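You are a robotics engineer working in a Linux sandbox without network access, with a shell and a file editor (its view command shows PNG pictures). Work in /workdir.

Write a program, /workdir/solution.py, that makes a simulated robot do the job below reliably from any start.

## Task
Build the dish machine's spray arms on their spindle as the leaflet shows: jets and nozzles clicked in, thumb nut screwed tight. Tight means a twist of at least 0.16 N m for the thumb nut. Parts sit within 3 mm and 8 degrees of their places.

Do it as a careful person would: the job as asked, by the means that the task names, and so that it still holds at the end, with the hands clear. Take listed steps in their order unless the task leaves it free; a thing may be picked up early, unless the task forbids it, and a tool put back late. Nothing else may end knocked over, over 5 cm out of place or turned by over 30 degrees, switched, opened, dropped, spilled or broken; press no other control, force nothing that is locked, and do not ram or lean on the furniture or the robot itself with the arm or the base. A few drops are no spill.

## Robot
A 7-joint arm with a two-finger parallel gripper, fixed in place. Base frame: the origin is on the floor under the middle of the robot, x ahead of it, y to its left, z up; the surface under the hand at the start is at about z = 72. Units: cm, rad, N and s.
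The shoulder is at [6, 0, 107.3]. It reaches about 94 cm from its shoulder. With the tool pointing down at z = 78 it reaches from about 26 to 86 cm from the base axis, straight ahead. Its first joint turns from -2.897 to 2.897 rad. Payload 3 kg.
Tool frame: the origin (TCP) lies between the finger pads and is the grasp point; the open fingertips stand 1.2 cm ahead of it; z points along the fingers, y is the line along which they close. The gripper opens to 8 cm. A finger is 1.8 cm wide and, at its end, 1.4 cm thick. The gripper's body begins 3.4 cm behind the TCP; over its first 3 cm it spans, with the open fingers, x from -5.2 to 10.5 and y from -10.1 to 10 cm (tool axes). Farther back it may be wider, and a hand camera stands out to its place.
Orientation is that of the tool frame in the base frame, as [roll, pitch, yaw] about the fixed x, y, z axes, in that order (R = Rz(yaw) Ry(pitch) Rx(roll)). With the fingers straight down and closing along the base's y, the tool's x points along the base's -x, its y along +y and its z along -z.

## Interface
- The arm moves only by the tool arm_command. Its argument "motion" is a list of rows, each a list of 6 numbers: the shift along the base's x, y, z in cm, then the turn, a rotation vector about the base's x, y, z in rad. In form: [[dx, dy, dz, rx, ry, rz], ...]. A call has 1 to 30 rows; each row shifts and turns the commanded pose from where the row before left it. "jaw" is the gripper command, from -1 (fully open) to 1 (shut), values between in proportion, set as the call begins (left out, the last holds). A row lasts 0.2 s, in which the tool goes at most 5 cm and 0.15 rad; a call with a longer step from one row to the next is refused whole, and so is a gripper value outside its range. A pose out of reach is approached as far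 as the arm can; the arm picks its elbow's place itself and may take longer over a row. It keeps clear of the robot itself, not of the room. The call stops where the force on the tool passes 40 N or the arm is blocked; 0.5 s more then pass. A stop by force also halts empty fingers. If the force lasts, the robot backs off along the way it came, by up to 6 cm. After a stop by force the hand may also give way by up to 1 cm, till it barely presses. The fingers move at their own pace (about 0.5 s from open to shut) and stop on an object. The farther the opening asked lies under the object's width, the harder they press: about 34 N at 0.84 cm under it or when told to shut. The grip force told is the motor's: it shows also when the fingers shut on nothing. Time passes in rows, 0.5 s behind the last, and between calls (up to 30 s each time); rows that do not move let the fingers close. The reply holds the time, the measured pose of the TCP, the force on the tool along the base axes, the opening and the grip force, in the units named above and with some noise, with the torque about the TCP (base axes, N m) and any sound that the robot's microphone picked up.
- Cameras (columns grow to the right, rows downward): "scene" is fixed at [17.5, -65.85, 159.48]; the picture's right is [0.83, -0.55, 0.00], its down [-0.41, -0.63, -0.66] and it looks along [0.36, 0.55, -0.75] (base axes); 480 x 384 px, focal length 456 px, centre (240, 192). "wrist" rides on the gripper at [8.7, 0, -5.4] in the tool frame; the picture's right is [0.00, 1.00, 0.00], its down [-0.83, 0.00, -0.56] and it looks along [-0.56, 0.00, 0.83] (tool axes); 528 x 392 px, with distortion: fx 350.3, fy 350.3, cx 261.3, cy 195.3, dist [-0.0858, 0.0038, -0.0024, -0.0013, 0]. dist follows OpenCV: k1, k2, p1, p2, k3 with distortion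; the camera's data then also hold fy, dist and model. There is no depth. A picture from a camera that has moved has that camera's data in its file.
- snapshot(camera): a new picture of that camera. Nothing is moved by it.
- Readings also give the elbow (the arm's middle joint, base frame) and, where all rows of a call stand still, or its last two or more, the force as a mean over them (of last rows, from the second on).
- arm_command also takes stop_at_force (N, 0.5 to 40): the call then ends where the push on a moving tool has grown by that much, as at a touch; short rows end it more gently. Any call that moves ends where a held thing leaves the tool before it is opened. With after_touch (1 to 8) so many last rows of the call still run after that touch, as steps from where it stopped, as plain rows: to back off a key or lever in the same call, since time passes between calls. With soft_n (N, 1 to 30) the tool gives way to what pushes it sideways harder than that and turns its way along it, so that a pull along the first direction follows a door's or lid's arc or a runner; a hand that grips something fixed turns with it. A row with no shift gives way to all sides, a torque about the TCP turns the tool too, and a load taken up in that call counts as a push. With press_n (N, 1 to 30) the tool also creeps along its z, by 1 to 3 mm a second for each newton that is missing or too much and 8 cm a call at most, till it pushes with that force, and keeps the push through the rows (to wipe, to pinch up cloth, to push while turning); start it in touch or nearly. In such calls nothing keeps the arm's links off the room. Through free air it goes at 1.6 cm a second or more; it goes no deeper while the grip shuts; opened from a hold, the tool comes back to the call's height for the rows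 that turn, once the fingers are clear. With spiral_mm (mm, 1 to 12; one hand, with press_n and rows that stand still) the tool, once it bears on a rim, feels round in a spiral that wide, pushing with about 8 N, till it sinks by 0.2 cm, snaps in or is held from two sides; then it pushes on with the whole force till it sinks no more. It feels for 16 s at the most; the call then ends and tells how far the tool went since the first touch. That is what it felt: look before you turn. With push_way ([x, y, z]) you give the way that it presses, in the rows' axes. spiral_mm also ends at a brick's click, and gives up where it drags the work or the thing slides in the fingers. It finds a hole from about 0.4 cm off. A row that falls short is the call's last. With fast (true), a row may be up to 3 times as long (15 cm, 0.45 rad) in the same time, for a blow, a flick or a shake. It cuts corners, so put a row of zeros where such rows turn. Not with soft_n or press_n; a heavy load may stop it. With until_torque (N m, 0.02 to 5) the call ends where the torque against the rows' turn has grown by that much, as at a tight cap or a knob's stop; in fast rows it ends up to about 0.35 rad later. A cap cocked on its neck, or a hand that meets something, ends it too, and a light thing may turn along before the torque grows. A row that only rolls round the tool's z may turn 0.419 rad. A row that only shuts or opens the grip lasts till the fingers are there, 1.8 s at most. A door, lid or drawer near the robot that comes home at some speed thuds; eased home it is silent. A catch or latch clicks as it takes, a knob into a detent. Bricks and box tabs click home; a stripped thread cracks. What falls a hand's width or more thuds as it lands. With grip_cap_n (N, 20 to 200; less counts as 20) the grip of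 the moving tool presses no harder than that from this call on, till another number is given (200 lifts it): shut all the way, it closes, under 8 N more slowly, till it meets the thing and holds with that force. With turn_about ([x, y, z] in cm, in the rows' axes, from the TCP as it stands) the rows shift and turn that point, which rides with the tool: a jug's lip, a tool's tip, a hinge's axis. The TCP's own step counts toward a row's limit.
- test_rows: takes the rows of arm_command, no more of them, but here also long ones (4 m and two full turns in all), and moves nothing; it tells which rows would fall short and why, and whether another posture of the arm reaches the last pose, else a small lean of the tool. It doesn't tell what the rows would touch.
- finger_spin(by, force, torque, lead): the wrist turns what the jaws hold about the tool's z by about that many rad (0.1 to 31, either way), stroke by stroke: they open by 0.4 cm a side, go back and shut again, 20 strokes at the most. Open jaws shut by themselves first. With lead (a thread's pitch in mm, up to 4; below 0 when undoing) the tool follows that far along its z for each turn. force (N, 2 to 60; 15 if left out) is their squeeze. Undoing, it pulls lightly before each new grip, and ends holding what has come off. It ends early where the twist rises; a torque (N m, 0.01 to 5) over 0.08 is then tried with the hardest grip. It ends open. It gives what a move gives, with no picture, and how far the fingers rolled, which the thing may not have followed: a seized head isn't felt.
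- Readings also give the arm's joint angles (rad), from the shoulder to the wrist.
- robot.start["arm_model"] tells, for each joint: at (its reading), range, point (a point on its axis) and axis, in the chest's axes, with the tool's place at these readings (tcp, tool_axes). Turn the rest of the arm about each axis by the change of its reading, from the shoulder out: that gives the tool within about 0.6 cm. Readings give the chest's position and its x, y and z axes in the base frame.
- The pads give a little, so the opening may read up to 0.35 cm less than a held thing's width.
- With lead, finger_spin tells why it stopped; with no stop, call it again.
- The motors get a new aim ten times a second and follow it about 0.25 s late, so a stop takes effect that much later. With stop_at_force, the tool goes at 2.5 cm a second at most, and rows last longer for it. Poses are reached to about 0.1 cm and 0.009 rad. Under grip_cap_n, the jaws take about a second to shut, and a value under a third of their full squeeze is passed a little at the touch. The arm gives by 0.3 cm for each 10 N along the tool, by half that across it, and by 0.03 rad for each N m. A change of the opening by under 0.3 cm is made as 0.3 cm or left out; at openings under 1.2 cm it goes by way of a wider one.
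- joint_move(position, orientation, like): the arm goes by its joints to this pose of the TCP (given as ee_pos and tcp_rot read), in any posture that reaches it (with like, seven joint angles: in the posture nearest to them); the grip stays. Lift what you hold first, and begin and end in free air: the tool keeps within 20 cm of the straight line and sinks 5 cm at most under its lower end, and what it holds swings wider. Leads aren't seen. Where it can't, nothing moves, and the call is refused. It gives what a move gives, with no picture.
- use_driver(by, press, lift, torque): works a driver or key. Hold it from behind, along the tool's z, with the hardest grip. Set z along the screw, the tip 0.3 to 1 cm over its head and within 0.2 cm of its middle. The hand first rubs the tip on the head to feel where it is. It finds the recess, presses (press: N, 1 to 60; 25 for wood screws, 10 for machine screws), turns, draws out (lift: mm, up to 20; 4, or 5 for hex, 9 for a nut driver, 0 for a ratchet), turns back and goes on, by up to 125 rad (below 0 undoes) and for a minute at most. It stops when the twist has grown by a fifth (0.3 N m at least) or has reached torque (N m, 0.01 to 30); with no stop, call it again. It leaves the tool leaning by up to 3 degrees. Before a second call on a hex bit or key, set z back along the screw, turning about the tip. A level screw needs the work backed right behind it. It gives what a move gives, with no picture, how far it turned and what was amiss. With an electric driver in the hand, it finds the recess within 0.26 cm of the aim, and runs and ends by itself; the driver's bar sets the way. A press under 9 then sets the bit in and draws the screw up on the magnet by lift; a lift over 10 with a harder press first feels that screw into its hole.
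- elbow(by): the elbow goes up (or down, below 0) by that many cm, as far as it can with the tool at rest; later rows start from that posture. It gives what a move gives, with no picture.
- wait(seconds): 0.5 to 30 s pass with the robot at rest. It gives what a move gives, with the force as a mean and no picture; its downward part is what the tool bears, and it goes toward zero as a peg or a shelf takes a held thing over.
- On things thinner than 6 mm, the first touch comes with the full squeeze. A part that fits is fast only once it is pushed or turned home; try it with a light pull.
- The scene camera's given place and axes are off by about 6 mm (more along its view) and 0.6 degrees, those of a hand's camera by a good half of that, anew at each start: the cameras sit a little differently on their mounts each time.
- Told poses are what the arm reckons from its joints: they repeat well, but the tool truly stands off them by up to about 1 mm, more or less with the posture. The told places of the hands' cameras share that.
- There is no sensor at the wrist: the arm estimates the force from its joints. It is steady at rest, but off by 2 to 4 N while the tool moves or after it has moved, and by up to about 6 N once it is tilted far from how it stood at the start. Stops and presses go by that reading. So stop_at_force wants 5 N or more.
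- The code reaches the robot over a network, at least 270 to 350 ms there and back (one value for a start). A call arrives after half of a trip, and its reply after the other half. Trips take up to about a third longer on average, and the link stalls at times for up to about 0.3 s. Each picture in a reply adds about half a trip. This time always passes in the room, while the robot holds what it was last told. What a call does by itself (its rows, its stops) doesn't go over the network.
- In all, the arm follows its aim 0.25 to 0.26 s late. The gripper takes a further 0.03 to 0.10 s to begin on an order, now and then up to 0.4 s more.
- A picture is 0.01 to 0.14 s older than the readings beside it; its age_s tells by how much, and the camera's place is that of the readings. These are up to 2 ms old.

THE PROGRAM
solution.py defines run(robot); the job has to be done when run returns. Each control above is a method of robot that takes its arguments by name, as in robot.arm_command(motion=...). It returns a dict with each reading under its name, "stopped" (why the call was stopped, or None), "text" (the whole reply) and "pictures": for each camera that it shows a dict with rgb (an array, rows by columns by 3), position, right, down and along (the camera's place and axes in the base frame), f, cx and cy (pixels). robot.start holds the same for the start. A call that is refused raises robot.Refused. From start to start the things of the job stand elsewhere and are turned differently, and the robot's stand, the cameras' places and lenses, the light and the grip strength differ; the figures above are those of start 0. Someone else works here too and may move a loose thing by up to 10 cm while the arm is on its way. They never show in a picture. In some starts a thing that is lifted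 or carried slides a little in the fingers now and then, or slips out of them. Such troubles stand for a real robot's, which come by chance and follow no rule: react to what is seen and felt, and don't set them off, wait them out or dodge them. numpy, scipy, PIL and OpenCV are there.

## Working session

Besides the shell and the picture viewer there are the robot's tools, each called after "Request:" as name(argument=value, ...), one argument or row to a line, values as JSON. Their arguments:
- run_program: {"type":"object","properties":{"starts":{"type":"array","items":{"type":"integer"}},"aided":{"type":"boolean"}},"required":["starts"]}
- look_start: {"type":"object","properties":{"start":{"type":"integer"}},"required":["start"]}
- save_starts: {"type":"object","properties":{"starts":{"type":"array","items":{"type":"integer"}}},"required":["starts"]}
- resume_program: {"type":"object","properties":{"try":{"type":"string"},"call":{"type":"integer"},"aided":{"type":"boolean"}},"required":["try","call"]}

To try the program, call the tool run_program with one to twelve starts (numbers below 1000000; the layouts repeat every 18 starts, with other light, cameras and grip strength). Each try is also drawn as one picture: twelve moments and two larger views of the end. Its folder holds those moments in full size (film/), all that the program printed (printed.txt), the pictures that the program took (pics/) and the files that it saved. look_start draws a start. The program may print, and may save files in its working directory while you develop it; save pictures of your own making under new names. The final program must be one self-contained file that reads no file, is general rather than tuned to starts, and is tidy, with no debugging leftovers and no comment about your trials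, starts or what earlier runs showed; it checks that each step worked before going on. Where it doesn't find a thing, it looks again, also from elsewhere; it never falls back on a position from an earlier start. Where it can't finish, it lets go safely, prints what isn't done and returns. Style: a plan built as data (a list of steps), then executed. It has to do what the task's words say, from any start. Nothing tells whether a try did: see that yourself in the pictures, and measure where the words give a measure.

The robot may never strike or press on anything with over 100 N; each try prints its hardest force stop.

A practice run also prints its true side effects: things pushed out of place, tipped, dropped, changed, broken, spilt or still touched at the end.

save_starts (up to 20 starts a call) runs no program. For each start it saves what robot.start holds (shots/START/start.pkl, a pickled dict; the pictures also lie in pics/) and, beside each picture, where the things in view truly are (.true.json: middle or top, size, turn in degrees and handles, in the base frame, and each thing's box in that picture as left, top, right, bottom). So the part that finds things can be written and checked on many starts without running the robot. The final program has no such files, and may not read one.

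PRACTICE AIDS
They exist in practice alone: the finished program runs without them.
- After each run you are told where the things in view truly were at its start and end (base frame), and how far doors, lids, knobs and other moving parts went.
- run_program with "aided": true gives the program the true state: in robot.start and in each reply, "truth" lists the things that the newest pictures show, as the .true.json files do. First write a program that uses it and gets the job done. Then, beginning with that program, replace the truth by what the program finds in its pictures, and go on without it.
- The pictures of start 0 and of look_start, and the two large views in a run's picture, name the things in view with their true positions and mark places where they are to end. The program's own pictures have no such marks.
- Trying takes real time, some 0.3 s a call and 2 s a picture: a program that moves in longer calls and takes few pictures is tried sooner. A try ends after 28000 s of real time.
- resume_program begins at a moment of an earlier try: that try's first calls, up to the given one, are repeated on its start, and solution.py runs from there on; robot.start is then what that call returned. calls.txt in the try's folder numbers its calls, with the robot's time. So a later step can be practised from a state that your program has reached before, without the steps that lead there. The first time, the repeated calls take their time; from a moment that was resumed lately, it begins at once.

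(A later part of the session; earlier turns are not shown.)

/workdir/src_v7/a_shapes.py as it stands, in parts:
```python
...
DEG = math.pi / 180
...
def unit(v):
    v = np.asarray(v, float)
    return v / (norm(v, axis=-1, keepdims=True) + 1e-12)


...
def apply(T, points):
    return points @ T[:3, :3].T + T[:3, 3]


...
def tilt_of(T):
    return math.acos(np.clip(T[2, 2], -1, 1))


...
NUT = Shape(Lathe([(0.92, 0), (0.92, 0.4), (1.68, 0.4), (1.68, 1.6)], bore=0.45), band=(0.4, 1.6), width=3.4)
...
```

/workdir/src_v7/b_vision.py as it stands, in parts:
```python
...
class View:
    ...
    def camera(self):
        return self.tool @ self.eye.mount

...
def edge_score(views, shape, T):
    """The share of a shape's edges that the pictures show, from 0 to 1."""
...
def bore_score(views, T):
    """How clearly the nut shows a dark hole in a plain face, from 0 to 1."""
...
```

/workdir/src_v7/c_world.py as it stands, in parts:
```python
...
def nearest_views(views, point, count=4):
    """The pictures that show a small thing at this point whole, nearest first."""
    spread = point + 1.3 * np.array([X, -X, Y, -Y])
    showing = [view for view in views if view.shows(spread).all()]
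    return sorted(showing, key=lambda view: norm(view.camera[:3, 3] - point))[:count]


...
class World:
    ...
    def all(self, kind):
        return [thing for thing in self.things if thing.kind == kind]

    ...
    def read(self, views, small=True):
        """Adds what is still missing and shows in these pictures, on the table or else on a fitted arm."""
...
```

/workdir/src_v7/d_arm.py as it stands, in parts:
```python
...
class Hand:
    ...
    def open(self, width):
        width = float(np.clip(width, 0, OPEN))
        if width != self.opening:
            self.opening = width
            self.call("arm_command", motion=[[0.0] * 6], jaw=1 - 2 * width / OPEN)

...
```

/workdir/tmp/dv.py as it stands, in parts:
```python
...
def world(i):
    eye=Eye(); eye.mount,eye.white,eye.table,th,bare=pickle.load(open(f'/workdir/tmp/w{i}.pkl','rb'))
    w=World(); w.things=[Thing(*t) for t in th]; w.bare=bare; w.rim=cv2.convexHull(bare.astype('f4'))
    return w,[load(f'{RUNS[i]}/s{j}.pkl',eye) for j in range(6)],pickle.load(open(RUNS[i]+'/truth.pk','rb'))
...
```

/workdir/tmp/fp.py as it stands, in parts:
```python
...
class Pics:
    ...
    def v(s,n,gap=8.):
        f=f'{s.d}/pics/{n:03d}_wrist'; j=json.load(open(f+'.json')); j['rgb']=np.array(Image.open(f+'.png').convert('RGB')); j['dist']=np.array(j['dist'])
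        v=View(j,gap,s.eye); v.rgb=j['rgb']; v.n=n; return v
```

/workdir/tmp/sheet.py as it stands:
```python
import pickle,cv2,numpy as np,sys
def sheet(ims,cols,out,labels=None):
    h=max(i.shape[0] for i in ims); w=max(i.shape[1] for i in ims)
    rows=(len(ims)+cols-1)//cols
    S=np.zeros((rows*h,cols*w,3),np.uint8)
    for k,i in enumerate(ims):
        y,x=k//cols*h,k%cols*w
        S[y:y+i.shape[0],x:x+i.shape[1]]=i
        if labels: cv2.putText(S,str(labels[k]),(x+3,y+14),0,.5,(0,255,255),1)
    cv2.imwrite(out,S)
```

```bash
cd /workdir; sed -n 1053,1703p solution.py
```

```text
def box_distance(points, boxes):
    if not len(points):
        return 99.0
    outside = np.maximum(boxes[:, None, 0] - points, points - boxes[:, None, 1])
    worst = outside.max(-1)
    return worst.min() if worst.min() < 0 else norm(np.maximum(outside, 0), axis=-1).min()


class Obstacles:
    """Everything that the hand must keep clear of: things as points, the table and the walls as planes."""

    PEGS = np.array([(x, y, 2.55) for x in (-4, 4) for y in (-2.8, 2.8)])
    RIB = np.array([(x, y, -0.02) for x in (-0.4, 0.4) for y in np.arange(-2.4, 2.5, 0.4)])

    def __init__(self, things, ends, without=()):
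        clouds = [np.zeros((1, 3))] + [apply(thing.at, thing.shape.skin) for thing in things if thing not in without]
        for rack in (thing for thing in things if thing.kind == "rack"):
            clouds.append(apply(rack.at, self.PEGS))
            clouds += [apply(pose(thing.middle - 0.2 * Z, rack.at[:3, :3]), self.RIB) for thing in things
                       if thing.kind == "washer" and norm(thing.middle - rack.middle) < 9 and not thing.fitted]
        clouds += [apply(thing.at, BOLTS.skin) for thing in things if thing.kind == "spindle"]
        self.points = np.concatenate(clouds)
        self.tree = cKDTree(self.points)
        self.board = self.points[self.points[:, 2] > TABLE + 3][::4]
        back = [inv(thing.at @ pose(17 * X))[0] for thing in things if thing.kind == "leaflet"]
        self.ends, self.planes = ends, np.vstack([ends, *back, (0, 0, -1, TABLE)])

    def _room(self, points):
        return -(points @ self.planes[:, :3].T + self.planes[:, 3]).max()

    def away_from_ends(self, tool, room):
        """A pose, shifted along the table if it has less than this room from one of its ends."""
        lack = self.ends @ tool[:, 3] + room
        return shifted(tool, -max(lack.max(), 0) * self.ends[lack.argmax(), :3])

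    def fingers(self, tool, gap, with_table=True):
        boxes = finger_boxes(gap) + np.outer((0, 1), 0.05 * Z)
        near = self.points[self.tree.query_ball_point(tool[:3, 3], gap / 2 + 6.5)]
        room = box_distance(apply(inv(tool), near), boxes)
        return min(room, self._room(apply(tool, np.vstack(corners_of(boxes))))) if with_table else room

    def body(self, tool):
        corners = apply(tool, BODY_CORNERS)
        near = self.points[((self.points > corners.min(0) - 2) & (self.points < corners.max(0) + 2)).all(1)]
        local = apply(inv(tool), near)
        return min(box_distance(local, BODY), box_distance(apply(inv(MOUNT), local), CAMERA_BODY), self._room(corners))

    def forearm(self, spine):
        return min(norm(self.board - spine[:, None], axis=2).min(initial=99), self._room(spine)) - 5.6

    def load(self, shape, T):
        points = apply(T, shape.skin[::2])
        return min(self.tree.query(points, distance_upper_bound=5)[0].min() - 0.3, self._room(points))

    def hand(self, tool, gap, held=None):
        """The least room round the hand and what it holds, given as (shape, pose in the tool)."""
        room = min(self.fingers(tool, gap), self.body(tool))
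        return min(room, self.load(held[0], tool @ held[1])) if held else room


YIELD, STIFFNESS = 0.15, 28.0
# How far the hand may swing out while the arm changes its posture.
SWING = 35.0


def steps_between(a, b, stride=4.0, swing=0.13):
    shift, turn = b[:3, 3] - a[:3, 3], turn_between(a, b)
    count = max(1, math.ceil(max(norm(shift) / stride, norm(turn) / swing)))
    return [nudged(a, np.r_[shift, turn] * k / count) for k in range(1, count + 1)]


def raised(tool, height, slant):
    """The tool lifted to a height, on a way that slants by that much towards where the arm reaches easily."""
    out = norm(tool[:2, 3])
    aside = slant * (np.clip(out, 48, 70) - out) / 15
    return shifted(tool, (height - tool[2, 3]) * (Z + aside * tool[:3, 3] * (1, 1, 0) / out))


class Hand:
    """Moves the tool. Rows add up on the commanded pose, so that pose is kept here as aim."""

    def __init__(self, robot):
        self.robot, self.reply = robot, robot.start
        self.chain, self.eye = Chain(robot.start), Eye()
        self.aim, self.opening = self.measured, OPEN
        self.snapped, self.idle = False, 0.0

    @property
    def measured(self):
        return pose(self.reply["ee_pos"], Rotation.from_euler("xyz", self.reply["tcp_rot"]).as_matrix())

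    @property
    def joints(self):
        return np.array(self.reply["joint angles"])

    @property
    def gap(self):
        return self.reply["finger_gap"]

    @property
    def push(self):
        """How hard the tool bears down, reckoned from the reading that was last taken as idle."""
        return self.reply["contact_force"][2] - self.idle

    def call(self, control, **arguments):
        try:
            self.reply = getattr(self.robot, control)(**arguments)
        except self.robot.Refused as refusal:
            raise Hitch(f"{control} was refused: {refusal}")
        self.snapped |= any(line.startswith("heard") and "snap" in line for line in self.reply["text"].splitlines())
        return self.reply

    def rows(self, poses):
        return [np.r_[b[:3, 3] - a[:3, 3], turn_between(a, b)].tolist() for a, b in zip([self.aim] + poses, poses)]

    def follow(self, poses, **options):
        """Runs through the poses, one to a row; False if it was stopped on the way."""
        for first in range(0, len(poses), 30):
            batch = poses[first:first + 30]
            reply = self.call("arm_command", motion=self.rows(batch), **options)
            if reply["stopped"] or "out of reach" in reply["text"]:
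                self.aim = self.measured
                return False
            self.aim = batch[-1]
        return True

    def glide(self, poses):
        """A move through free air, which ends at rest."""
        if not self.follow(poses + poses[-1:] * 2):
            raise Hitch(f"the arm did not get through: {self.reply['stopped'] or 'out of reach'}")
        off = np.r_[self.aim[:3, 3] - self.measured[:3, 3], turn_between(self.measured, self.aim)]
        if norm(off[:3]) > 0.25 or norm(off[3:]) > 0.016:
            goal, self.aim = self.aim, self.measured
            self.follow(steps_between(self.aim, goal) + [goal] * 2)

    def line(self, goal, stride=4.0):
        self.glide(steps_between(self.aim, goal, stride))

    def creep(self, goal):
        """A short move that also makes up for how far the tool stands off its aim."""
        self.aim = self.measured
        self.line(goal, 0.5)

    def rise(self, by, stride=2.0):
        self.line(shifted(self.aim, Z * by), stride)

    def feel(self, goal, force, stride=0.3):
        """Goes straight for the goal; False if the push grew by that force before it."""
        return self.follow(steps_between(self.aim, goal, stride) + [goal], stop_at_force=force)

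    def tare(self):
        self.idle = self.reply["contact_force"][2]

    def bear_down(self, force):
        """Goes down or up step by step till it pushes with this force; after a snap it goes no deeper.

        Under the load the arm yields outwards, so the aim slants inwards.
        """
        slant = -YIELD * unit(self.aim[:3, 3] * (1, 1, 0)) - Z
        for _ in range(10):
            missing = force - self.push
            if abs(missing) < 2 or (missing > 0 and self.snapped):
                break
            if not self.follow([shifted(self.aim, slant * np.clip(missing / STIFFNESS, -0.5, 0.35))] * 2):
                break

    def open(self, width):
        width = float(np.clip(width, 0, OPEN))
        if width != self.opening:
            self.opening = width
            self.call("arm_command", motion=[[0.0] * 6], jaw=1 - 2 * width / OPEN)

    def turn_nut(self, by, torque, lead):
        """Turns what stands between the fingers stroke by stroke; gives why that ended early, if it did."""
        stopped = self.call("finger_spin", by=by, force=15, torque=torque, lead=lead)["stopped"] or ""
        self.aim, self.opening = self.measured, self.gap
        return stopped

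    def look(self):
        picture = self.robot.snapshot(camera="wrist")["pictures"]["wrist"]
        return View(picture, OPEN if self.opening == OPEN else self.gap, self.eye)

    def route(self, goal, posture, obstacles, held):
        """A way to the goal that goes up, across and down, no higher than it has to; None if there is none."""
        start = self.aim
        low = max(start[2, 3], goal[2, 3])
        arches = ((0, 0), (3, 0), (6, 0), (9, 0), (13, 0), (18, 0), (13, 15), (25, 15))
        for slant, (height, detour) in itertools.product((0, 1), arches):
            if height and low + height > TABLE + 40:
                continue
            up, over = [raised(end, low + height, slant) for end in (start, goal)]
            across = self._crossing(up, over, posture, detour)
            way = (steps_between(start, up) + [up] if up[2, 3] > start[2, 3] + 0.01 else []) + across
            way += [over] + steps_between(over, goal) if over[2, 3] > goal[2, 3] + 0.01 else []
            if obstacles is None or self._passes(way, obstacles, held):
                return way
        return None

    def _crossing(self, a, b, posture, detour):
        """Straight from a to b, turning as the joints would on their own shortest way."""
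        shares = np.linspace(0, 1, 40)[:, None]
        first = self.chain.approach(a[None], self.joints[None], 10)[0]
        last = self.chain.approach(b[None], posture[None], 10)[0]
        poses = self.chain.forward(first + shares * (last - first))[0]
        slip_a, slip_b = turn_between(poses[0], a), turn_between(poses[-1], b)
        inward = -unit((a + b)[:3, 3] * (1, 1, 0)) * detour
        way, previous = [], a
        for T, (share,) in zip(poses, shares):
            T = pose(a[:3, 3] + share * (b - a)[:3, 3] + inward * math.sin(math.pi * share),
                     spin((1 - share) * slip_a + share * slip_b) @ T[:3, :3])
            if share == 1 or norm((T - previous)[:3, 3]) > 2.8 or norm(turn_between(previous, T)) > 0.09:
                way += steps_between(previous, T, 4.8, 0.145)
                previous = T
        return way

    def _passes(self, way, obstacles, held):
        """Whether the joints can follow a way, with room that may be scant only near its ends."""
        joints, previous, gap = self.joints[None], self.aim, max(self.gap, 1.0)
        ends = [(end, min(obstacles.hand(end, gap, held), 0.6) - 0.15) for end in (self.aim, way[-1])]
        for T in way:
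            for between in steps_between(previous, T, 2.5, 0.1):
                wanted = min(room + 0.15 * norm((between - end)[:2, 3]) + norm(turn_between(end, between))
                             for end, room in ends)
                if obstacles.hand(between, gap, held) < min(wanted, 1.2):
                    return False
            joints, error = self.chain.approach(T[None], joints, 5, margin=0.02)
            stretched = joints[0, 3] < min(0.55, self.joints[3] - 0.02)
            if error[0] > 0.02 or stretched or obstacles.forearm(self.chain.forearms(joints)[0]) < 0.5:
                return False
            previous = T
        return True

    def reaches(self, goal):
        return self.chain.postures([goal], self.joints)[1][0] < np.inf

    def travel(self, goal, obstacles, held=None):
        """Goes to a pose by a clear way, and lifts the elbow there if it has sunk."""
        (posture,), (strain,) = self.chain.postures([goal], self.joints)
        if strain == np.inf or (obstacles and obstacles.hand(goal, max(self.gap, 1.0), held) < -0.2):
            raise Hitch("the hand has no room or no reach where it is to go")
        way = self.route(goal, posture, obstacles, held)
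        if way is None:
            self.unwind(goal, posture, obstacles)
            way = self.route(goal, posture, obstacles, held)
        if way is None:
            raise Hitch("there is no clear way for the hand")
        self.glide(way)
        sunk = self.chain.forward(posture[None])[1][0, 3, 2] - self.reply["elbow"][2]
        if sunk > 2:
            self.call("elbow", by=float(sunk))
            self.creep(goal)

    def unwind(self, goal, posture, obstacles):
        """Goes high over the table and there, by the joints, into a posture like the one wanted at the goal."""
        self.follow(steps_between(self.aim, shifted(self.aim, Z * max(0, TABLE + 36 - self.aim[2, 3]))))
        if self.measured[2, 3] < TABLE + 24:
            raise Hitch("the hand does not get high enough to change the arm's posture")
        self.follow(steps_between(self.aim, obstacles.away_from_ends(self.aim, SWING)))
        outward = unit(obstacles.away_from_ends(goal, SWING)[:3, 3] * (1, 1, 0))
        stations = np.array([pose(reach * outward + Z * (TABLE + 36), goal[:3, :3]) for reach in (56, 62, 50, 68, 44)])
        joints, error = self.chain.approach(stations, np.tile(posture, (len(stations), 1)), 30, 0.1, 0.3)
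        best = (error > 0.004).argmin()
        self.call("joint_move", position=stations[best, :3, 3].tolist(), like=joints[best].tolist(),
                  orientation=Rotation.from_matrix(goal[:3, :3]).as_euler("xyz").tolist())
        self.aim = self.measured


# ---------------------------------------------------------------- planning

PAD_MIDDLE, PAD_HALF = np.array([0, 0, 0.3]), 0.9
PAD_CORNERS = np.array([(-0.9, 0, 1.2), (0.9, 0, 1.2)])
SIDEWAYS, FLATTEST = -75 * DEG, -82.5 * DEG
USUAL_HOLD = pose((-1.05, 0, 0.72), hand_axes(0, -81 * DEG).T)
ROUND = np.arange(0, 360, 7.5) * DEG
HIGHER = 3.0


@dataclass
class Grip:
    """A part between the pads: the hand's pose that takes it, and the part's pose in the tool."""
    part: Thing
    tool: np.ndarray
    hold: np.ndarray
    width: float
    cost: float = 0.0
    opening: float = OPEN


def hand_pitch(hold):
    """The pitch that the hand has while a part held like this stands upright."""
    return math.atan2(-hold[0, 2], -hold[2, 2])


def upended(shape, T):
    """A ring or the nut turned over, with its rim where it was."""
    return T @ pose(Z * sum(shape.band), spin(X * math.pi))


def closings(part, to_fit):
    """The lines along which the fingers may close on a part: (direction, width, points of contact, floor, cost).

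    The square ones come first. The others hold less well and only serve to move the part.
    """
    shape, axes = part.shape, part.at[:3, :3]
    band = apply(part.at, np.outer(np.linspace(*shape.band, 9), Z))
    if shape.sockets:
        ways = [axes @ level((side + turn) * DEG) for side in (90, -90) for turn in (0, 14, -14, 27, -27)]
    else:
        first = unit(np.cross(axes[:, 2], Z if abs(axes[2, 2]) < 0.999 else X))
        ways = [spin(axes[:, 2] * turn * DEG) @ first for turn in range(0, 360, 15)]
    found = [(way, shape.width, band, TABLE + 0.1, 0) for way in ways if abs(way[2]) < 0.55]
    if to_fit:
        return found
    if shape.sockets:
        hub = apply(part.at, np.outer(np.linspace(shape.seat + 0.35, shape.high[2], 3), Z))
< truncated lines 316-389 >
...t]))
    return pose(beside, spin(Z * arm.heading)) @ inv(mouth(arm, reach)) @ tool


def laying(shape, hold):
    """How to lay a held part on the table so that it is easy to fit next: (cost, hand's pose at heading 0)."""
    if shape in (JET, NOZZLE):
        rests = [(90, 12, 0)]
    elif shape is NUT:
        rests = [(0, 25, 0), (90, 9, 4), (180, 10, 9)]
    else:
        rests = [(0, 25, 0), (180, 25, 0), (90, 9, 2)] if shape.two_faced else [(0, 8, 0)]
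    pitches = np.arange(-60, 41, 2) * DEG
    ups = np.c_[-np.sin(pitches), 0 * pitches, -np.cos(pitches)]
    part_low = (apply(hold, shape.skin) @ ups.T).min(0)
    hand_low = np.minimum((PAD_CORNERS @ ups.T).min(0) - 0.08, (BODY_CORNERS @ ups.T).min(0) - 0.25)
    fall, tilts = np.maximum(part_low - hand_low, 0), np.arccos(np.clip(ups @ hold[:3, 2], -1, 1)) / DEG
    cost = np.min([np.where(abs(tilts - tilt) < off, extra + abs(tilts - tilt) / off * 1.5, 14 + abs(tilts - tilt) / 30)
                   for tilt, off, extra in rests], 0) + 3 * fall + 10 * (fall > 0.5) + 0.3 * pitches ** 2
    best = cost.argmin()
    return cost[best], pose(Z * (TABLE + 0.04 + fall[best] - part_low[best]), hand_axes(0, pitches[best]))


class Planner:
    """Picks poses for the hand that the arm reaches and that keep clear of things.

    Unrest adds chance to the costs, so that a step that has failed is not tried in just the same way again.
    """

    def __init__(self, hand, world):
        self.hand, self.world = hand, world
        self.unrest, self.dice = 0.0, np.random.default_rng(0)

    def obstacles(self, *without, extra=()):
        return Obstacles(self.world.things + list(extra), self.world.ends(), without)

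    def best(self, obstacles, tools, costs, check, enough=6):
        """The cheapest of the poses that the arm reaches and can rise from, as (cost, index); None if there is none.

        check(index) gives a further cost, or None to rule a pose out.
        """
        if not len(tools):
            return None
        chain = self.hand.chain
        joints, strain = chain.postures(tools, self.hand.joints)
        strain[chain.approach(pose(5 * Z) @ np.array(tools), joints, 8, margin=0.08)[1] > 0.003] = np.inf
        costs = np.array(costs) + 0.5 * strain + 0.08 * norm(joints - self.hand.joints, axis=1)
        costs += self.unrest * self.dice.random(len(costs))
        found, forearms = [], chain.forearms(joints)
        for index in np.argsort(costs)[:np.isfinite(costs).sum()]:
            if len(found) >= enough or (found and costs[index] > min(found)[0]):
                break
            room = obstacles.forearm(forearms[index])
            extra = check(index) if room > 1.2 else None
            if extra is not None:
                found.append((costs[index] + extra + 4 * ramp(room, 5, 1) ** 2, index))
        return min(found, default=None)

    @staticmethod
    def crowding(obstacles, tool, gap, lifts=(0, 2, 5, 10), spare=0.12):
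        """A cost for little room round the hand at a pose and above it; None for too little."""
        body, fingers = 99, 99
        for lift in lifts:
            body = min(body, obstacles.body(shifted(tool, Z * lift)))
            fingers = min(fingers, obstacles.fingers(shifted(tool, Z * lift), gap, with_table=False))
            if body < 0.2 or fingers < spare:
                return None
        return 1.2 * ramp(body, 1.2, 0.2) + ramp(fingers, 0.5, 0.1)

    def grip(self, part, to_fit, extra=(), without=(), near=None):
        """The best grip on a part, to fit it with or else to lay it elsewhere; None if there is none."""
        obstacles, itself = self.obstacles(part, *without, extra=extra), self.obstacles(*without)
        overhead = Obstacles([thing for thing in self.world.things + list(extra)
                              if thing.fitted or thing.kind == "leaflet"], self.world.ends(), without)
        if any(overhead.load(part.shape, shifted(part.at, Z * lift)) < 0.1 for lift in np.arange(2.5, 12)):
            return None
        options = grips(part, to_fit)
        for grip in options:
            grip.cost += 0 if to_fit else laying(part.shape, grip.hold)[0]
            grip.cost += 0 if near is None else 2 * norm(turn_between(near, grip.tool))
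        options.sort(key=lambda grip: grip.cost)

        def check(grip):
            for play, cost in ((1.5, 0), (0.7, 0.6)):
                crowding = self.crowding(obstacles, grip.tool, grip.width + play)
                if crowding is not None and itself.body(grip.tool) > 0.2:
                    grip.opening = grip.width + play
                    return crowding + cost + 2 * ramp(obstacles.fingers(grip.tool, grip.width - 0.2, False), 0.15, -0.1)
            return None
        for first in range(0, len(options), 600):
            some = options[first:first + 600]
            found = self.best(obstacles, [grip.tool for grip in some], [grip.cost for grip in some],
                              lambda index: check(some[index]), 12)
            if found:
                return some[found[1]]
        return None

    def shoving(self, part):
        """The two poses between which the shut fingers push a small part out into the open; None if there are none."""
        obstacles, others = self.obstacles(), self.obstacles(part)
        firm = self.obstacles(*[thing for thing in self.world.movable() if thing.small])
        skin, foot = apply(part.at, part.shape.skin[::3]), pose((*part.middle[:2], underside(part.shape, part.at)))
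        ways, costs = [], []
        for heading, turn, length in itertools.product(ROUND, np.arange(4) * math.pi / 2, (4, 9)):
            way = level(heading)
            behind = ((part.middle - skin) @ way).max() + 2.0
            start = foot @ pose(1.45 * Z - behind * way, hand_axes(heading + turn))
            ways.append((start, shifted(start, way * length)))
            costs.append(3 * ramp(others.tree.query(part.middle + way * length)[0], 6, 1) + 0.1 * length)

        def check(index):
            start, end = ways[index]
            tools = [start] + steps_between(start, end, 1.0)
            rooms = [firm.tree.query(skin + (tool - start)[:3, 3])[0].min() for tool in tools]
            if min(rooms) < min(rooms[0], 1.0) - 0.15 or not self.world.on_table(end[:3, 3], 8):
                return None
            if any(firm.hand(tool, 0) < 0.1 for tool in tools):
                return None
            return self.crowding(obstacles, start, 0)
        found = self.best(obstacles, [start for start, _ in ways], costs, check, 12)
        return found and ways[found[1]]

    def threading(self, held, seat, spins=ROUND):
        """The best pose of the hand that holds a part at a seat on the spindle; None if there is none."""
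        obstacles = self.obstacles(held.part)
        tools = [seat @ pose(axes=spin(Z * turn)) @ inv(held.hold) for turn in spins]

        def check(index):
            if obstacles.load(held.part.shape, shifted(tools[index] @ held.hold, 1.5 * Z)) < 0:
                return None
            return self.crowding(obstacles, tools[index], held.width + 0.8, (0, 2, 5), -0.5)
        found = self.best(obstacles, tools, np.zeros(len(tools)), check, 48)
        return found and tools[found[1]]

    def plugging(self, held, arm, reach, extra=(), spins=ROUND):
        """The best pose of the hand that holds a part in a socket, as (cost, pose); None if there is none."""
        obstacles = self.obstacles(held.part, extra=extra)
        below = self.obstacles(held.part, arm, *self.world.riders(arm), extra=extra)
        tools = [mouth(arm, reach) @ pose(axes=spin(Z * turn)) @ inv(held.hold) for turn in spins]

        def check(index):
            tool, gap = tools[index], held.width + 0.8
            sunk = shifted(tool, -Z * TIPPING * abs(reach))
            if below.body(sunk) < 0.15 or below.fingers(sunk, gap) < 0.1:
                return None
            if obstacles.hand(hovering(tool), gap, (NOZZLE, held.hold)) < 0.25:
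                return None
            landed = shifted(landing(tool, arm, reach), 0.8 * Z)
            if obstacles.body(landed) < 0.2 or below.body(shifted(landed, -Z * TIPPING * abs(reach))) < 0.15:
                return None
            return self.crowding(obstacles, shifted(tool, 0.3 * Z), gap, (0, 2, 5), -0.3)
        hovers = [shifted(hovering(tool), up * Z) for up in (0, HIGHER) for tool in tools]
        strain = self.hand.chain.postures(hovers, self.hand.joints)[1].reshape(2, -1).max(0)
        found = self.best(obstacles, tools, 0.3 * strain, check, 48)
        return found and (found[0], tools[found[1]])

    def above(self, part, axes, height, gap, across):
        """The best pose of the hand over a part, along these axes and with its fingers closing across; or None."""
        obstacles = self.obstacles(part)
        tools = [pose(apply(part.at, height * Z), axes @ hand_axes(turn)) for turn in ROUND[::2]]
        found = self.best(obstacles, tools, [3 * norm(np.cross(tool[:3, 1], across)) for tool in tools],
                          lambda index: self.crowding(obstacles, tools[index], gap, (0, 2, 5), -0.3))
        return found and tools[found[1]]

    def reaches(self, arm, reach, extra=()):
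        """What it costs to fill a socket with a part that is held as usual."""
        found = self.plugging(Grip(None, None, USUAL_HOLD, JET.width), arm, reach, extra, ROUND[::2])
        return found[0] if found else np.inf

    def working_arms(self):
        """The two arms as they will stand on the spindle, turned so that all their sockets are in reach."""
        axis, options = self.world.one("spindle").at[:3, 3], []
        for slant in (45, -45, 30, -30, 60, -60):
            heading = bearing(axis) + slant * DEG
            arms = [Thing(kind, pose(axis + Z * height, spin(Z * (heading + turn))), fitted=True)
                    for kind, height, turn in (("wash arm", 4.5, 0), ("rinse arm", 9.1, math.pi / 2))]
            options.append((sum(min(10, self.reaches(arm, reach, arms[:count + 1]))
                                for count, arm in enumerate(arms) for reach in arm.shape.sockets), arms))
        return min(options, key=FIRST)[1]

    def spot(self, held, extra, choosy=True):
        """A pose of the hand that lays a held part on a bare place; if choosy, one from where it is easy to fit."""
        part, shape, hold = held.part, held.part.shape, held.hold
        laid, obstacles, spots = laying(shape, hold)[1], self.obstacles(part), self.world.bare[::3]
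        room = obstacles.tree.query(np.c_[spots, np.full(len(spots), TABLE + 0.5)])[0] - min(shape.reach, 4)
        out = norm(spots, axis=1)
        costs = (0.04 * norm(spots - self.hand.aim[:2, 3], axis=1) + 0.06 * abs(out - 58) + 2 * ramp(out, 48, 38)
                 + 3 * ramp(room, 8, 2) + 3 * ramp(norm(spots - self.world.one("spindle").at[:2, 3], axis=1), 29, 18))
        tried = []
        for spot in spots[room > 2][np.argsort(costs[room > 2])]:
            if len(tried) > 50:
                break
            if not self.world.on_table(spot, 9) or any(norm(spot - other) < 4 for other in tried):
                continue
            tried.append(spot)
            tools = [pose((*spot, 0), spin(Z * heading)) @ laid for heading in np.arange(0, 360, 30) * DEG]

            def check(index):
                tool = tools[index]
                later = at_rest(shape, tool @ hold)
                ends = apply(later, np.array([shape.low, shape.high]))
                if (obstacles.tree.query(apply(later, shape.skin[::2]))[0].min() < (2 if part.small else 3.5)
                        or not all(self.world.on_table(end, 4) for end in ends)):
                    return None
                crowding = self.crowding(obstacles, tool, held.width + 1.2, (0, 4))
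                return None if crowding is None or (choosy and not self._can_go_on(part, later, extra)) else crowding
            found = self.best(obstacles, tools, [(tool @ hold)[:2, 2] @ unit(spot) for tool in tools], check, 1)
            if found:
                return tools[found[1]]
        return None

    def _can_go_on(self, part, later, extra):
        with self.world.supposing([(part, later)]):
            return self.grip(part, part.shape is not NUT or tilt_of(later) < 0.1, extra) is not None

    def viewpoint(self, point, distance, earlier=()):
        """A pose of the hand from which the camera sees a point, from another side than the earlier pictures."""
        obstacles, tools, costs, rays = self.obstacles(), [], [], []
        used = [unit(point - view.camera[:3, 3]) for view in earlier]
        for heading, pitch in itertools.product(np.arange(0, 360, 30) * DEG, np.arange(-30, 31, 10) * DEG):
            axes = hand_axes(heading + bearing(point), pitch)
            ray = axes @ MOUNT[:3, :3] @ unit((0, -0.12, 1))
            rays.append(ray)
            tools.append(pose(point - ray * distance - axes @ MOUNT[:3, 3], axes))
            costs.append(2 * abs(math.acos(-ray[2]) - 0.5) + 0.25 * norm(turn_between(self.hand.aim, tools[-1]))
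                         + 3 * sum(ramp(norm(ray - other), 0.7, 0) for other in used))

        def check(index):
            if obstacles.hand(tools[index], OPEN) < 1.5:
                return None
            sight = point - np.outer(np.arange(3, distance), rays[index])
            return 6 * ramp(obstacles.tree.query(sight)[0].min(), 1.8, 0.5)
        found = self.best(obstacles, tools, costs, check, 40)
        return found and tools[found[1]]

    def turning(self, arm, angle):
        """The poses of the hand that, astride a fitted arm, turn it by an angle; None if there are none."""
        obstacles, shape = self.obstacles(arm, *self.world.riders(arm)), arm.shape
        turns = np.linspace(0, angle, 2 + int(abs(angle) / (3 * DEG)))
        spots = (np.mean(np.abs(shape.sockets)), shape.high[0] - 1.4)
        ways = [[arm.at @ pose(axes=spin(Z * turn)) @ pose((end * reach, 0, 1.6), hand_axes(heading, pitch * DEG))
                 for turn in turns]
                for pitch in (0, -20, 20) for end in (1, -1) for reach in spots for heading in (0, math.pi)]

        def check(index):
            way = ways[index]
            if self.obstacles().body(way[0]) < 0.3:
                return None
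            costs = [self.crowding(obstacles, tool, shape.bar + 1.6) for tool in way[::3] + way[-1:]]
            if None in costs:
                return None
            joints, strain = self.hand.chain.postures(way[:1], self.hand.joints)
            for tool in way:
                joints, error = self.hand.chain.approach(tool[None], joints, 6, margin=0.08)
                if error[0] > 0.005 or joints[0, 3] < 0.6:
                    return None
            return max(costs)
        found = self.best(obstacles, [way[0] for way in ways], np.arange(len(ways)) // 8 * 0.3, check, 6)
        return found and ways[found[1]]


# --------------------------------------------------------------------- job
```

```bash
cd /workdir; sed -n 1366,1444p solution.py; cat tmp/fp.py; cat tmp/ed.py; cat tmp/d1.py; ls runs | tail -20; ls runs/048_start416 | head
```

```text
    if shape.sockets:
        hub = apply(part.at, np.outer(np.linspace(shape.seat + 0.35, shape.high[2], 3), Z))
        return found + [(axes @ level((end + turn) * DEG), shape.width, hub, part.at[2, 3] + shape.seat + 0.02, 2)
                        for end in (0, 180) for turn in (0, 20, -20, 40, -40)]
    skin = apply(part.at, shape.skin)
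    for way in (level(bearing(axes[:, 2]) + turn * DEG) for turn in range(0, 360, 15)):
        spread, slant = skin @ way, abs(way @ axes[:, 2])
        ends = [skin[abs(spread - end) < 0.05].mean(0) for end in (spread.min(), spread.max())]
        if slant > 0.2:
            found.append((way, np.ptp(spread), np.mean(ends, 0)[None], TABLE + 0.1, 1.5 if slant > 0.99 else 4))
    return found


def grips(part, to_fit):
    """The grips on a part that the table allows; with to_fit, only those it can be fitted with."""
    shape, found = part.shape, []
    offsets = np.stack(np.meshgrid(np.arange(-14, 15) * 0.07, [0], np.arange(3, 22) * 0.06), -1).reshape(-1, 3)
    for (way, width, contacts, floor, extra), pitch in itertools.product(closings(part, to_fit),
                                                                         np.arange(-45, 41, 5) * DEG):
        ahead = spin(-way * pitch) @ unit(way * way[2] - Z)
        axes, middle = np.c_[np.cross(way, ahead), way, ahead], contacts.mean(0)
        at = upended(shape, part.at) if shape.two_faced and (axes.T @ part.at[:3, 2]) @ (1, 0, -1) < 0 else part.at
        inset = PAD_HALF - abs(offsets[:, None] + (contacts - middle) @ axes - PAD_MIDDLE).max(-1)
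        bite = ramp(inset, 0, 0.5).mean(1)
        height = middle[2] - offsets @ axes[2]
        lowest = height + (PAD_CORNERS @ axes[2]).min() - (width / 2 + 2.0) * abs(way[2])
        cost = np.where((bite > 0.13) & (lowest > floor), 2.5 * (1 - bite), np.inf)
        cost += extra + 0.3 * abs(offsets[:, 0]) + 3 * abs(way[2]) + 0.5 * pitch ** 2
        if to_fit:
            cost += fitting_cost(shape, pose(axes=axes.T) @ shifted(at, -middle), offsets)
        while np.isfinite(cost).any():
            best = cost.argmin()
            tool = pose(middle - axes @ offsets[best], axes)
            found.append(Grip(part, tool, inv(tool) @ at, width, cost[best]))
            cost[height < height[best] + 0.2] = np.inf
    return found


def fitting_cost(shape, local, offsets=np.zeros((1, 3)), lenient=0.0):
    """How ill a hold suits the fitting of a part, for each offset of the part in the pads."""
    pitch, up = hand_pitch(local), local[:3, 2]
    proud = (PAD_MIDDLE - local[:3, 3] - offsets) @ up - PAD_HALF * abs(up).sum() + lenient
    off = max(0, abs(pitch) - lenient / 2)
    if shape in (JET, NOZZLE):
        cost = 3 * min(abs(pitch - SIDEWAYS) - lenient / 2, off)
        return np.where((proud > 0.1) & (cost < 0.7) & (pitch > FLATTEST - lenient), cost, np.inf)
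    if shape is NUT:
        centred = abs(local[0, 3] + offsets[:, 0]) < 0.04 + lenient
        return np.where((proud > 0) & centred & (off < 4 * DEG), 8 * off, np.inf)
    if shape.sockets:
        return np.where((proud > 0.3 - 4 * lenient) & (off < 31 * DEG), off + 2 * abs(local[1, 0]), np.inf)
    cost = min(abs(pitch - SIDEWAYS) + 0.3, off) if -92 * DEG - lenient < pitch < 31 * DEG + lenient else np.inf
    return np.where(proud > 0.08 - lenient, cost, np.inf)


def aligned(tool, hold, seat):
    """The tool's pose changed just enough to stand a held part on a seat."""
    part = tool @ hold
    hinge = np.cross(part[:3, 2], seat[:3, 2])
    turn = unit(hinge) * math.atan2(norm(hinge), part[:3, 2] @ seat[:3, 2])
    return nudged(tool, np.r_[seat[:3, 3] - part[:3, 3], turn], part[:3, 3])


def hovering(tool, up=1.9):
    """The hand's pose drawn back from a socket so far that the camera sees the socket over the fingers."""
    return shifted(tool, up * Z - (2.4 + 1.2 * up) * unit(tool[:3, 2] * (1, 1, 0)))


def mouth(arm, reach):
    """The pose of a socket's mouth, leaning as it does when the push tips the arm on the spindle."""
    return pose(apply(arm.at, np.array([reach, 0, arm.shape.seat])), tipped(arm.heading, math.copysign(TIPPING, reach)))


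def landing(tool, arm, reach):
    """The hand's pose at a socket, changed so that the stem stands upright on the bar just outside that socket."""
    beside = apply(arm.at, np.array([reach + math.copysign(2 * arm.shape.mouth + 0.05, reach), 0, arm.shape.seat]))
    return pose(beside, spin(Z * arm.heading)) @ inv(mouth(arm, reach)) @ tool


"""pictures of final-build runs: P=Pics('048_start415'); P.v(n, gap); P.world"""
exec(open('/workdir/tmp/dv.py').read())
import json
from PIL import Image
class Pics:
    def __init__(s,run,survey=True):
        s.d=rdir(run); s.ns=sorted(int(f.split('/')[-1].split('_')[0]) for f in glob.glob(s.d+'/pics/*_wrist.png')); s.eye=Eye()
        views=[s.v(n) for n in s.ns[1:7]]
        calibrate(s.eye,views)
        for v in views: v.layers.clear()
        w=s.world=World(); w.map_table(views); w.read(views,small=False); true_up(s.eye,views,[t for t in w.things if t.kind!='leaflet'])
        if survey: w.read(views)
    def v(s,n,gap=8.):
        f=f'{s.d}/pics/{n:03d}_wrist'; j=json.load(open(f+'.json')); j['rgb']=np.array(Image.open(f+'.png').convert('RGB')); j['dist']=np.array(j['dist'])
        v=View(j,gap,s.eye); v.rgb=j['rgb']; v.n=n; return v
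def sub(path, old, new, count=1):
    s=open(path).read()
    assert old in s, (path, old)
    open(path,'w').write(s.replace(old,new,count))
def cut(path, start, end, new):
    s=open(path).read(); i=s.index(start); j=s.index(end,i) if end else len(s)
    open(path,'w').write(s[:i]+new+s[j:])
A,B,C,D,E,F=['/workdir/src/'+n for n in ('a_shapes.py','b_vision.py','c_world.py','d_arm.py','e_plan.py','f_job.py')]
exec(open('tmp/dv.py').read())
def one(run):
    t0=time.time(); eye=Eye(); V=[load(f'{run}/s{i}.pkl',eye) for i in range(6)]; calibrate(eye,V); [v.layers.clear() for v in V]
    w=World(); w.map_table(V); w.read(V,False); true_up(eye,V,[t for t in w.things if t.kind!='leaflet']); w.read(V); c=pickle.load(open('tmp/cams.pkl','rb'))[run]
    T=pickle.load(open(run+'/truth.pk','rb')); s=f'{int(run[-3:])%18} t={time.time()-t0:.0f} missing={w.missing()} cam{(turn_between(c,eye.mount)*1000).round()}'
    for th in w.things:
        if th.kind in('spindle',): continue
        c=[t for t in T if NAME.get(t['name'],t['name'])==th.kind]
        t=min(c,key=lambda t:norm(th.middle-t['centre'])); d=th.middle-t['centre']
        if th.kind=='leaflet': s+=f"| leaf {th.score:.2f} {(np.array(t['centre'])-th.at[:3,3])@spin(Z*bearing(th.at[:3,0]))[:,0]:.1f} {wrap(bearing(th.at[:3,0])-(t['yaw']+90)*DEG)/DEG:.1f}"; continue
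        if th.kind=='rack': d[2]=0
        dt=tilt_of(th.at)/DEG-t['tilt']
        if th.shape.two_faced: dt=min(abs(dt),abs(180-tilt_of(th.at)/DEG-t['tilt']))
        if norm(d)>.45 or abs(dt)>12 or th.score<.5 or th.kind=='nut': s+=f"| {th.kind} {th.score:.2f} d={norm(d):.1f} dt={dt:.0f} "
    pickle.dump((eye.mount,eye.white,eye.table,[(t.kind,t.at,t.score) for t in w.things],w.bare),open(f'tmp/w{int(run[-3:])%18}.pkl','wb'))
    return s
if __name__=='__main__':
    import multiprocessing as mp
    cv2.setNumThreads(1)
    R=[RUNS[int(a)] for a in sys.argv[1:]] or RUNS
    with mp.Pool(2) as p:
        for s in p.imap(one,R): print(s,flush=True)
045_start408
045_start409
045_start410
045_start411
046_start408
047_start402
047_start403
047_start408
048_start412
048_start413
048_start414
048_start415
048_start416
048_start417
048_start418
048_start419
048_start420
048_start421
048_start422
048_start423
calls.txt
film
film.png
pics
printed.txt
solution.py
```

```bash
cd /workdir; cat runs/048_start415/printed.txt | head -30; cat tmp/t4.py; ls -t tmp/*.py | head -12; cat tmp/dv.py
```

```text
Hitch: the arm did not get through: stopped in row 10: the held thing left the tool; the commanded pose is now the measured one
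Hitch: the fingers did not close on the blue jet as they should
Hitch: the arm did not get through: stopped in row 30: the held thing left the tool; the commanded pose is now the measured one
Hitch: the nut is not where it was
Hitch: the nut is not where it was
Hitch: the nut is not where it was
Hitch: the nut is not where it was
Hitch: the nut is not where it was
Hitch: the nut is not where it was
Hitch: the nut is not where it was
Hitch: the nut is not where it was
Not done: thumb nut screwed tight; arms still crossed
exec(open('/workdir/tmp/fp.py').read())
P=Pics('048_start415',False); w=P.world; c=np.array([55.9,-9,73.6]); ims=[]
for g in ([711,713],[715,717,719],[723,725],[727,729,733],[737],[743,745],[749,752,756],[760],[760,762],[766,768],[770,774,776],[780]):
    V=[P.v(n,8. if n not in(737,760,762,780) else 4.9) for n in g]
    t=w.identify(V,'nut',c)
    print(g,'%.2f'%t.score,'edge %.2f bore %.2f'%(edge_score(V,NUT,t.at),bore_score(V,t.at)),t.middle-c,'tilt %.0f head %.0f'%(tilt_of(t.at)/DEG,bearing(t.at[:3,2])/DEG))
    if len(ims)<14: ims+=[overlay(v,[(NUT,t.at)],half=50,s=2.5) for v in V]
ims=ims[:14]; cv2.imwrite('tmp/o.png',np.vstack([np.hstack(ims[:7]),np.hstack(ims[7:])]))
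tmp/t5.py
tmp/t4.py
tmp/fp.py
tmp/ps.py
tmp/hk20.py
tmp/t3.py
tmp/e11.py
tmp/e10.py
tmp/t2.py
tmp/t1.py
tmp/trace.py
tmp/q5.py
import sys,glob,pickle,time,os
sys.path.insert(0,'/workdir/tmp')
from sheet import sheet
for _f in sorted(glob.glob('/workdir/src/[a-z]_*.py')): exec(compile(open(_f).read(),_f,'exec'))
np.set_printoptions(suppress=True,linewidth=200,precision=3)
RUNS=sorted(glob.glob('/workdir/runs/00[89]_*'))
def load(f,eye):
    d=pickle.load(open(f,'rb')); v=View(d['pic'],8. if d['gap']>7.8 else d['gap'],eye); v.d=d; v.rgb=d['pic']['rgb']; return v
def overlay(v,items,centre=None,half=60,s=4,gamma=1,dots=True):
    if centre is None: centre=v.project(apply(items[0][1],items[0][0].middle))
    hw=np.array([half,half] if np.isscalar(half) else half)
    M=np.array([[s,0,s*(hw[0]-centre[0])],[0,s,s*(hw[1]-centre[1])]],float)
    im=cv2.warpAffine(np.ascontiguousarray(v.rgb[:,:,::-1]),M,(int(2*hw[0]*s),int(2*hw[1]*s)),flags=cv2.INTER_CUBIC)
    im=(255*(im/255.)**gamma).astype('u1')
    for sh,T in items:
        _,px,n,o=v.contour(sh,inv(v.camera)@T)
        for p,oo in zip(px@M[:,:2].T+M[:,2],o):
            if dots: cv2.circle(im,(int(p[0]*4),int(p[1]*4)),4,(0,255,255) if oo else (255,0,255),-1,cv2.LINE_AA,2)
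    return im
NAME={'arm bearing':'bearing','arm spacer':'spacer','thrust washer':'washer','rinse nozzle':'nozzle','thumb nut':'nut','nozzle rack':'rack','jet rack':'rack','spray arm leaflet':'leaflet'}
def truth_poses(t):
    k=NAME.get(t['name'],t['name']); sh=KINDS[k][0]; c=np.array(t['centre'],float); yaw=t['yaw']*DEG; tilt=t['tilt']*DEG
    if k=='rack': return k,[pose((c[0],c[1],72),spin(Z*yaw))]
    if k=='leaflet': return k,[pose(c,spin(Z*yaw))]
    Rs=[spin(Z*yaw)] if t['tilt']==0 else [tipped(yaw+j*np.pi/2,tilt) for j in range(4)]
    return k,[pose(c-R@sh.middle,R) for R in Rs]
def world(i):
    eye=Eye(); eye.mount,eye.white,eye.table,th,bare=pickle.load(open(f'/workdir/tmp/w{i}.pkl','rb'))
    w=World(); w.things=[Thing(*t) for t in th]; w.bare=bare; w.rim=cv2.convexHull(bare.astype('f4'))
    return w,[load(f'{RUNS[i]}/s{j}.pkl',eye) for j in range(6)],pickle.load(open(RUNS[i]+'/truth.pk','rb'))
def _revive(o,memo):
    if id(o) in memo: return memo[id(o)]
    if isinstance(o,dict) and '__cls' in o:
        x=memo[id(o)]=object.__new__(globals()[o['__cls']]); x.__dict__.update({k:_revive(v,memo) for k,v in o.items() if k!='__cls'}); return x
    if isinstance(o,dict): return {k:_revive(v,memo) for k,v in o.items()}
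    if isinstance(o,list): return [_revive(v,memo) for v in o]
    if isinstance(o,tuple): return tuple(_revive(v,memo) for v in o)
    return o
def rdir(n): return glob.glob(f'/workdir/runs/{n}*')[0]
def ck(run,n):
    """latest checkpoint at or before call n -> (state, eye)"""
    f=[f for f in sorted(glob.glob(rdir(run)+'/ck*.pkl')) if int(f[-7:-4])<=n][-1]
    i,st,eye,aim,op=_revive(pickle.load(open(f,'rb')),{}); return st,eye
def vw(run,n,eye=None): return load(f'{rdir(run)}/v{n:03d}.pkl',eye or ck(run,n)[1])
```

```bash
cd /workdir; export OMP_NUM_THREADS=1 OPENBLAS_NUM_THREADS=1; cat > tmp/t6.py <<'E'
exec(open('/workdir/tmp/dv.py').read())
def one(i):
    w,V,T=world(i); c=np.array([t for t in T if t['name']=='thumb nut'][0]['centre']); tl=[t for t in T if t['name']=='thumb nut'][0]['tilt']
    w.things=[t for t in w.things if t.kind!='nut']; out=[]
    orig=w.identify
    def ident(views,kind,seed,known=None):
        t=orig(views,kind,seed,known)
        if t is not None:
            vs=nearest_views(views,seed); n=sum(abs(unit(apply(inv(t.at),v.camera[:3,3]))[2])>0.4 for v in vs)
            if all(norm(o.middle-t.middle)>1.3 for o in w.things): out.append((norm(t.middle-c)<1, edge_score(vs,NUT,t.at), bore_score(vs,t.at), n, len(vs), tilt_of(t.at)/DEG))
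        return t
    w.identify=ident; w.read(V)
    tr=sorted([o for o in out if o[0]],key=lambda o:-o[1])[:1]; fa=sorted([o for o in out if not o[0]],key=lambda o:-o[1])[:3]
    f=lambda o:'e%.2f b%.2f n%d/%d t%.0f'%o[1:]
    return f'{i} tilt {tl}: TRUE '+' | '.join(map(f,tr))+'   FALSE '+' | '.join(map(f,fa))
if __name__=='__main__':
    import multiprocessing as mp
    cv2.setNumThreads(1)
    with mp.Pool(2) as p:
        for s in p.imap(one,range(18)): print(s,flush=True)
E
time python tmp/t6.py; python tmp/t4.py
```

```text
0 tilt 180: TRUE e0.79 b0.77 n1/1 t2   FALSE e0.47 b0.00 n0/1 t43 | e0.38 b0.00 n0/2 t133 | e0.32 b0.00 n1/3 t46
1 tilt 6: TRUE e0.71 b0.93 n4/4 t4   FALSE e0.35 b0.00 n0/2 t92 | e0.31 b0.00 n0/2 t92 | e0.29 b0.00 n1/2 t92
2 tilt 0: TRUE e0.74 b0.91 n3/3 t1   FALSE e0.40 b0.00 n0/1 t90 | e0.40 b0.00 n0/2 t90 | e0.30 b0.00 n0/2 t89
3 tilt 0: TRUE e0.70 b0.90 n4/4 t1   FALSE e0.35 b0.47 n1/4 t98 | e0.34 b0.20 n2/4 t86 | e0.29 b0.11 n1/2 t99
4 tilt 0: TRUE e0.69 b0.93 n4/4 t1   FALSE e0.41 b0.00 n1/3 t54 | e0.40 b0.00 n1/2 t49 | e0.34 b0.20 n1/4 t93
5 tilt 0: TRUE e0.68 b0.91 n3/3 t1   FALSE e0.34 b0.30 n3/3 t38 | e0.33 b0.00 n1/3 t131 | e0.31 b0.00 n1/3 t104
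6 tilt 0: TRUE e0.74 b0.93 n4/4 t1   FALSE e0.39 b0.00 n1/2 t85 | e0.38 b0.47 n1/4 t92 | e0.37 b0.00 n0/2 t73
7 tilt 0: TRUE e0.67 b0.93 n4/4 t1   FALSE e0.45 b0.00 n0/2 t50 | e0.36 b0.00 n1/3 t48 | e0.35 b0.00 n1/4 t60
8 tilt 0: TRUE e0.77 b0.91 n3/3 t0   FALSE e0.39 b0.00 n1/3 t48 | e0.35 b0.22 n1/4 t86 | e0.35 b0.00 n2/4 t50
9 tilt 43: TRUE e0.75 b0.87 n2/2 t44   FALSE e0.52 b0.00 n1/3 t86 | e0.41 b0.00 n1/3 t81 | e0.40 b0.00 n0/2 t83
10 tilt 43: TRUE e0.58 b0.00 n0/3 t47   FALSE e0.47 b0.00 n0/3 t70 | e0.47 b0.00 n0/3 t70 | e0.36 b0.00 n0/3 t132
11 tilt 32: TRUE e0.80 b0.91 n3/3 t32   FALSE e0.43 b0.00 n0/3 t69 | e0.41 b0.00 n0/3 t69 | e0.41 b0.00 n0/3 t46
12 tilt 0: TRUE e0.70 b0.87 n2/2 t1   FALSE e0.43 b0.00 n0/2 t81 | e0.34 b0.00 n1/3 t81 | e0.31 b0.00 n0/4 t87
13 tilt 0: TRUE e0.73 b0.87 n2/2 t0   FALSE e0.43 b0.00 n1/3 t70 | e0.35 b0.00 n1/3 t90 | e0.34 b0.00 n1/4 t59
14 tilt 0: TRUE e0.72 b0.93 n4/4 t1   FALSE e0.32 b0.00 n0/2 t85 | e0.31 b0.00 n0/3 t85 | e0.30 b0.00 n0/2 t88
15 tilt 0: TRUE e0.78 b0.91 n3/3 t1   FALSE e0.36 b0.00 n0/2 t78 | e0.30 b0.13 n1/3 t90 | e0.30 b0.00 n1/3 t78
16 tilt 0: TRUE e0.69 b0.91 n3/3 t0   FALSE e0.63 b0.00 n0/2 t71 | e0.46 b0.00 n0/3 t71 | e0.42 b0.00 n0/3 t71
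17 tilt 0: TRUE e0.76 b0.91 n3/3 t1   FALSE e0.41 b0.00 n1/3 t80 | e0.38 b0.22 n1/3 t116 | e0.38 b0.00 n0/2 t107
[711, 713] 0.62 edge 0.58 bore 0.77 [-0.082 -0.035  0.   ] tilt 89 head 151
[715, 717, 719] 0.44 edge 0.56 bore 0.09 [-0.012 -0.037 -0.024] tilt 91 head 150
[723, 725] 0.50 edge 0.66 bore 0.00 [-0.07  -0.274 -0.241] tilt 92 head 148
[727, 729, 733] 0.52 edge 0.61 bore 0.25 [-0.029 -0.051 -0.009] tilt 92 head 150
[737] 0.44 edge 0.59 bore 0.00 [-0.026  0.217  0.091] tilt 87 head 151
[743, 745] 0.49 edge 0.65 bore 0.00 [-0.048 -0.235 -0.28 ] tilt 92 head 149
[749, 752, 756] 0.45 edge 0.55 bore 0.18 [-0.049 -0.055 -0.026] tilt 91 head 150
[760] 0.46 edge 0.62 bore 0.00 [-0.046  0.205  0.078] tilt 87 head 151
[760, 762] 0.39 edge 0.52 bore 0.00 [-0.149  0.03   0.236] tilt 86 head 151
[766, 768] 0.61 edge 0.56 bore 0.77 [-0.106 -0.046 -0.021] tilt 88 head 150
[770, 774, 776] 0.47 edge 0.58 bore 0.14 [-0.031 -0.003 -0.007] tilt 90 head 150
[780] 0.44 edge 0.59 bore 0.00 [-0.059  0.225  0.077] tilt 86 head 151
real	2m33.698s
user	4m57.204s
sys	0m1.015s
```

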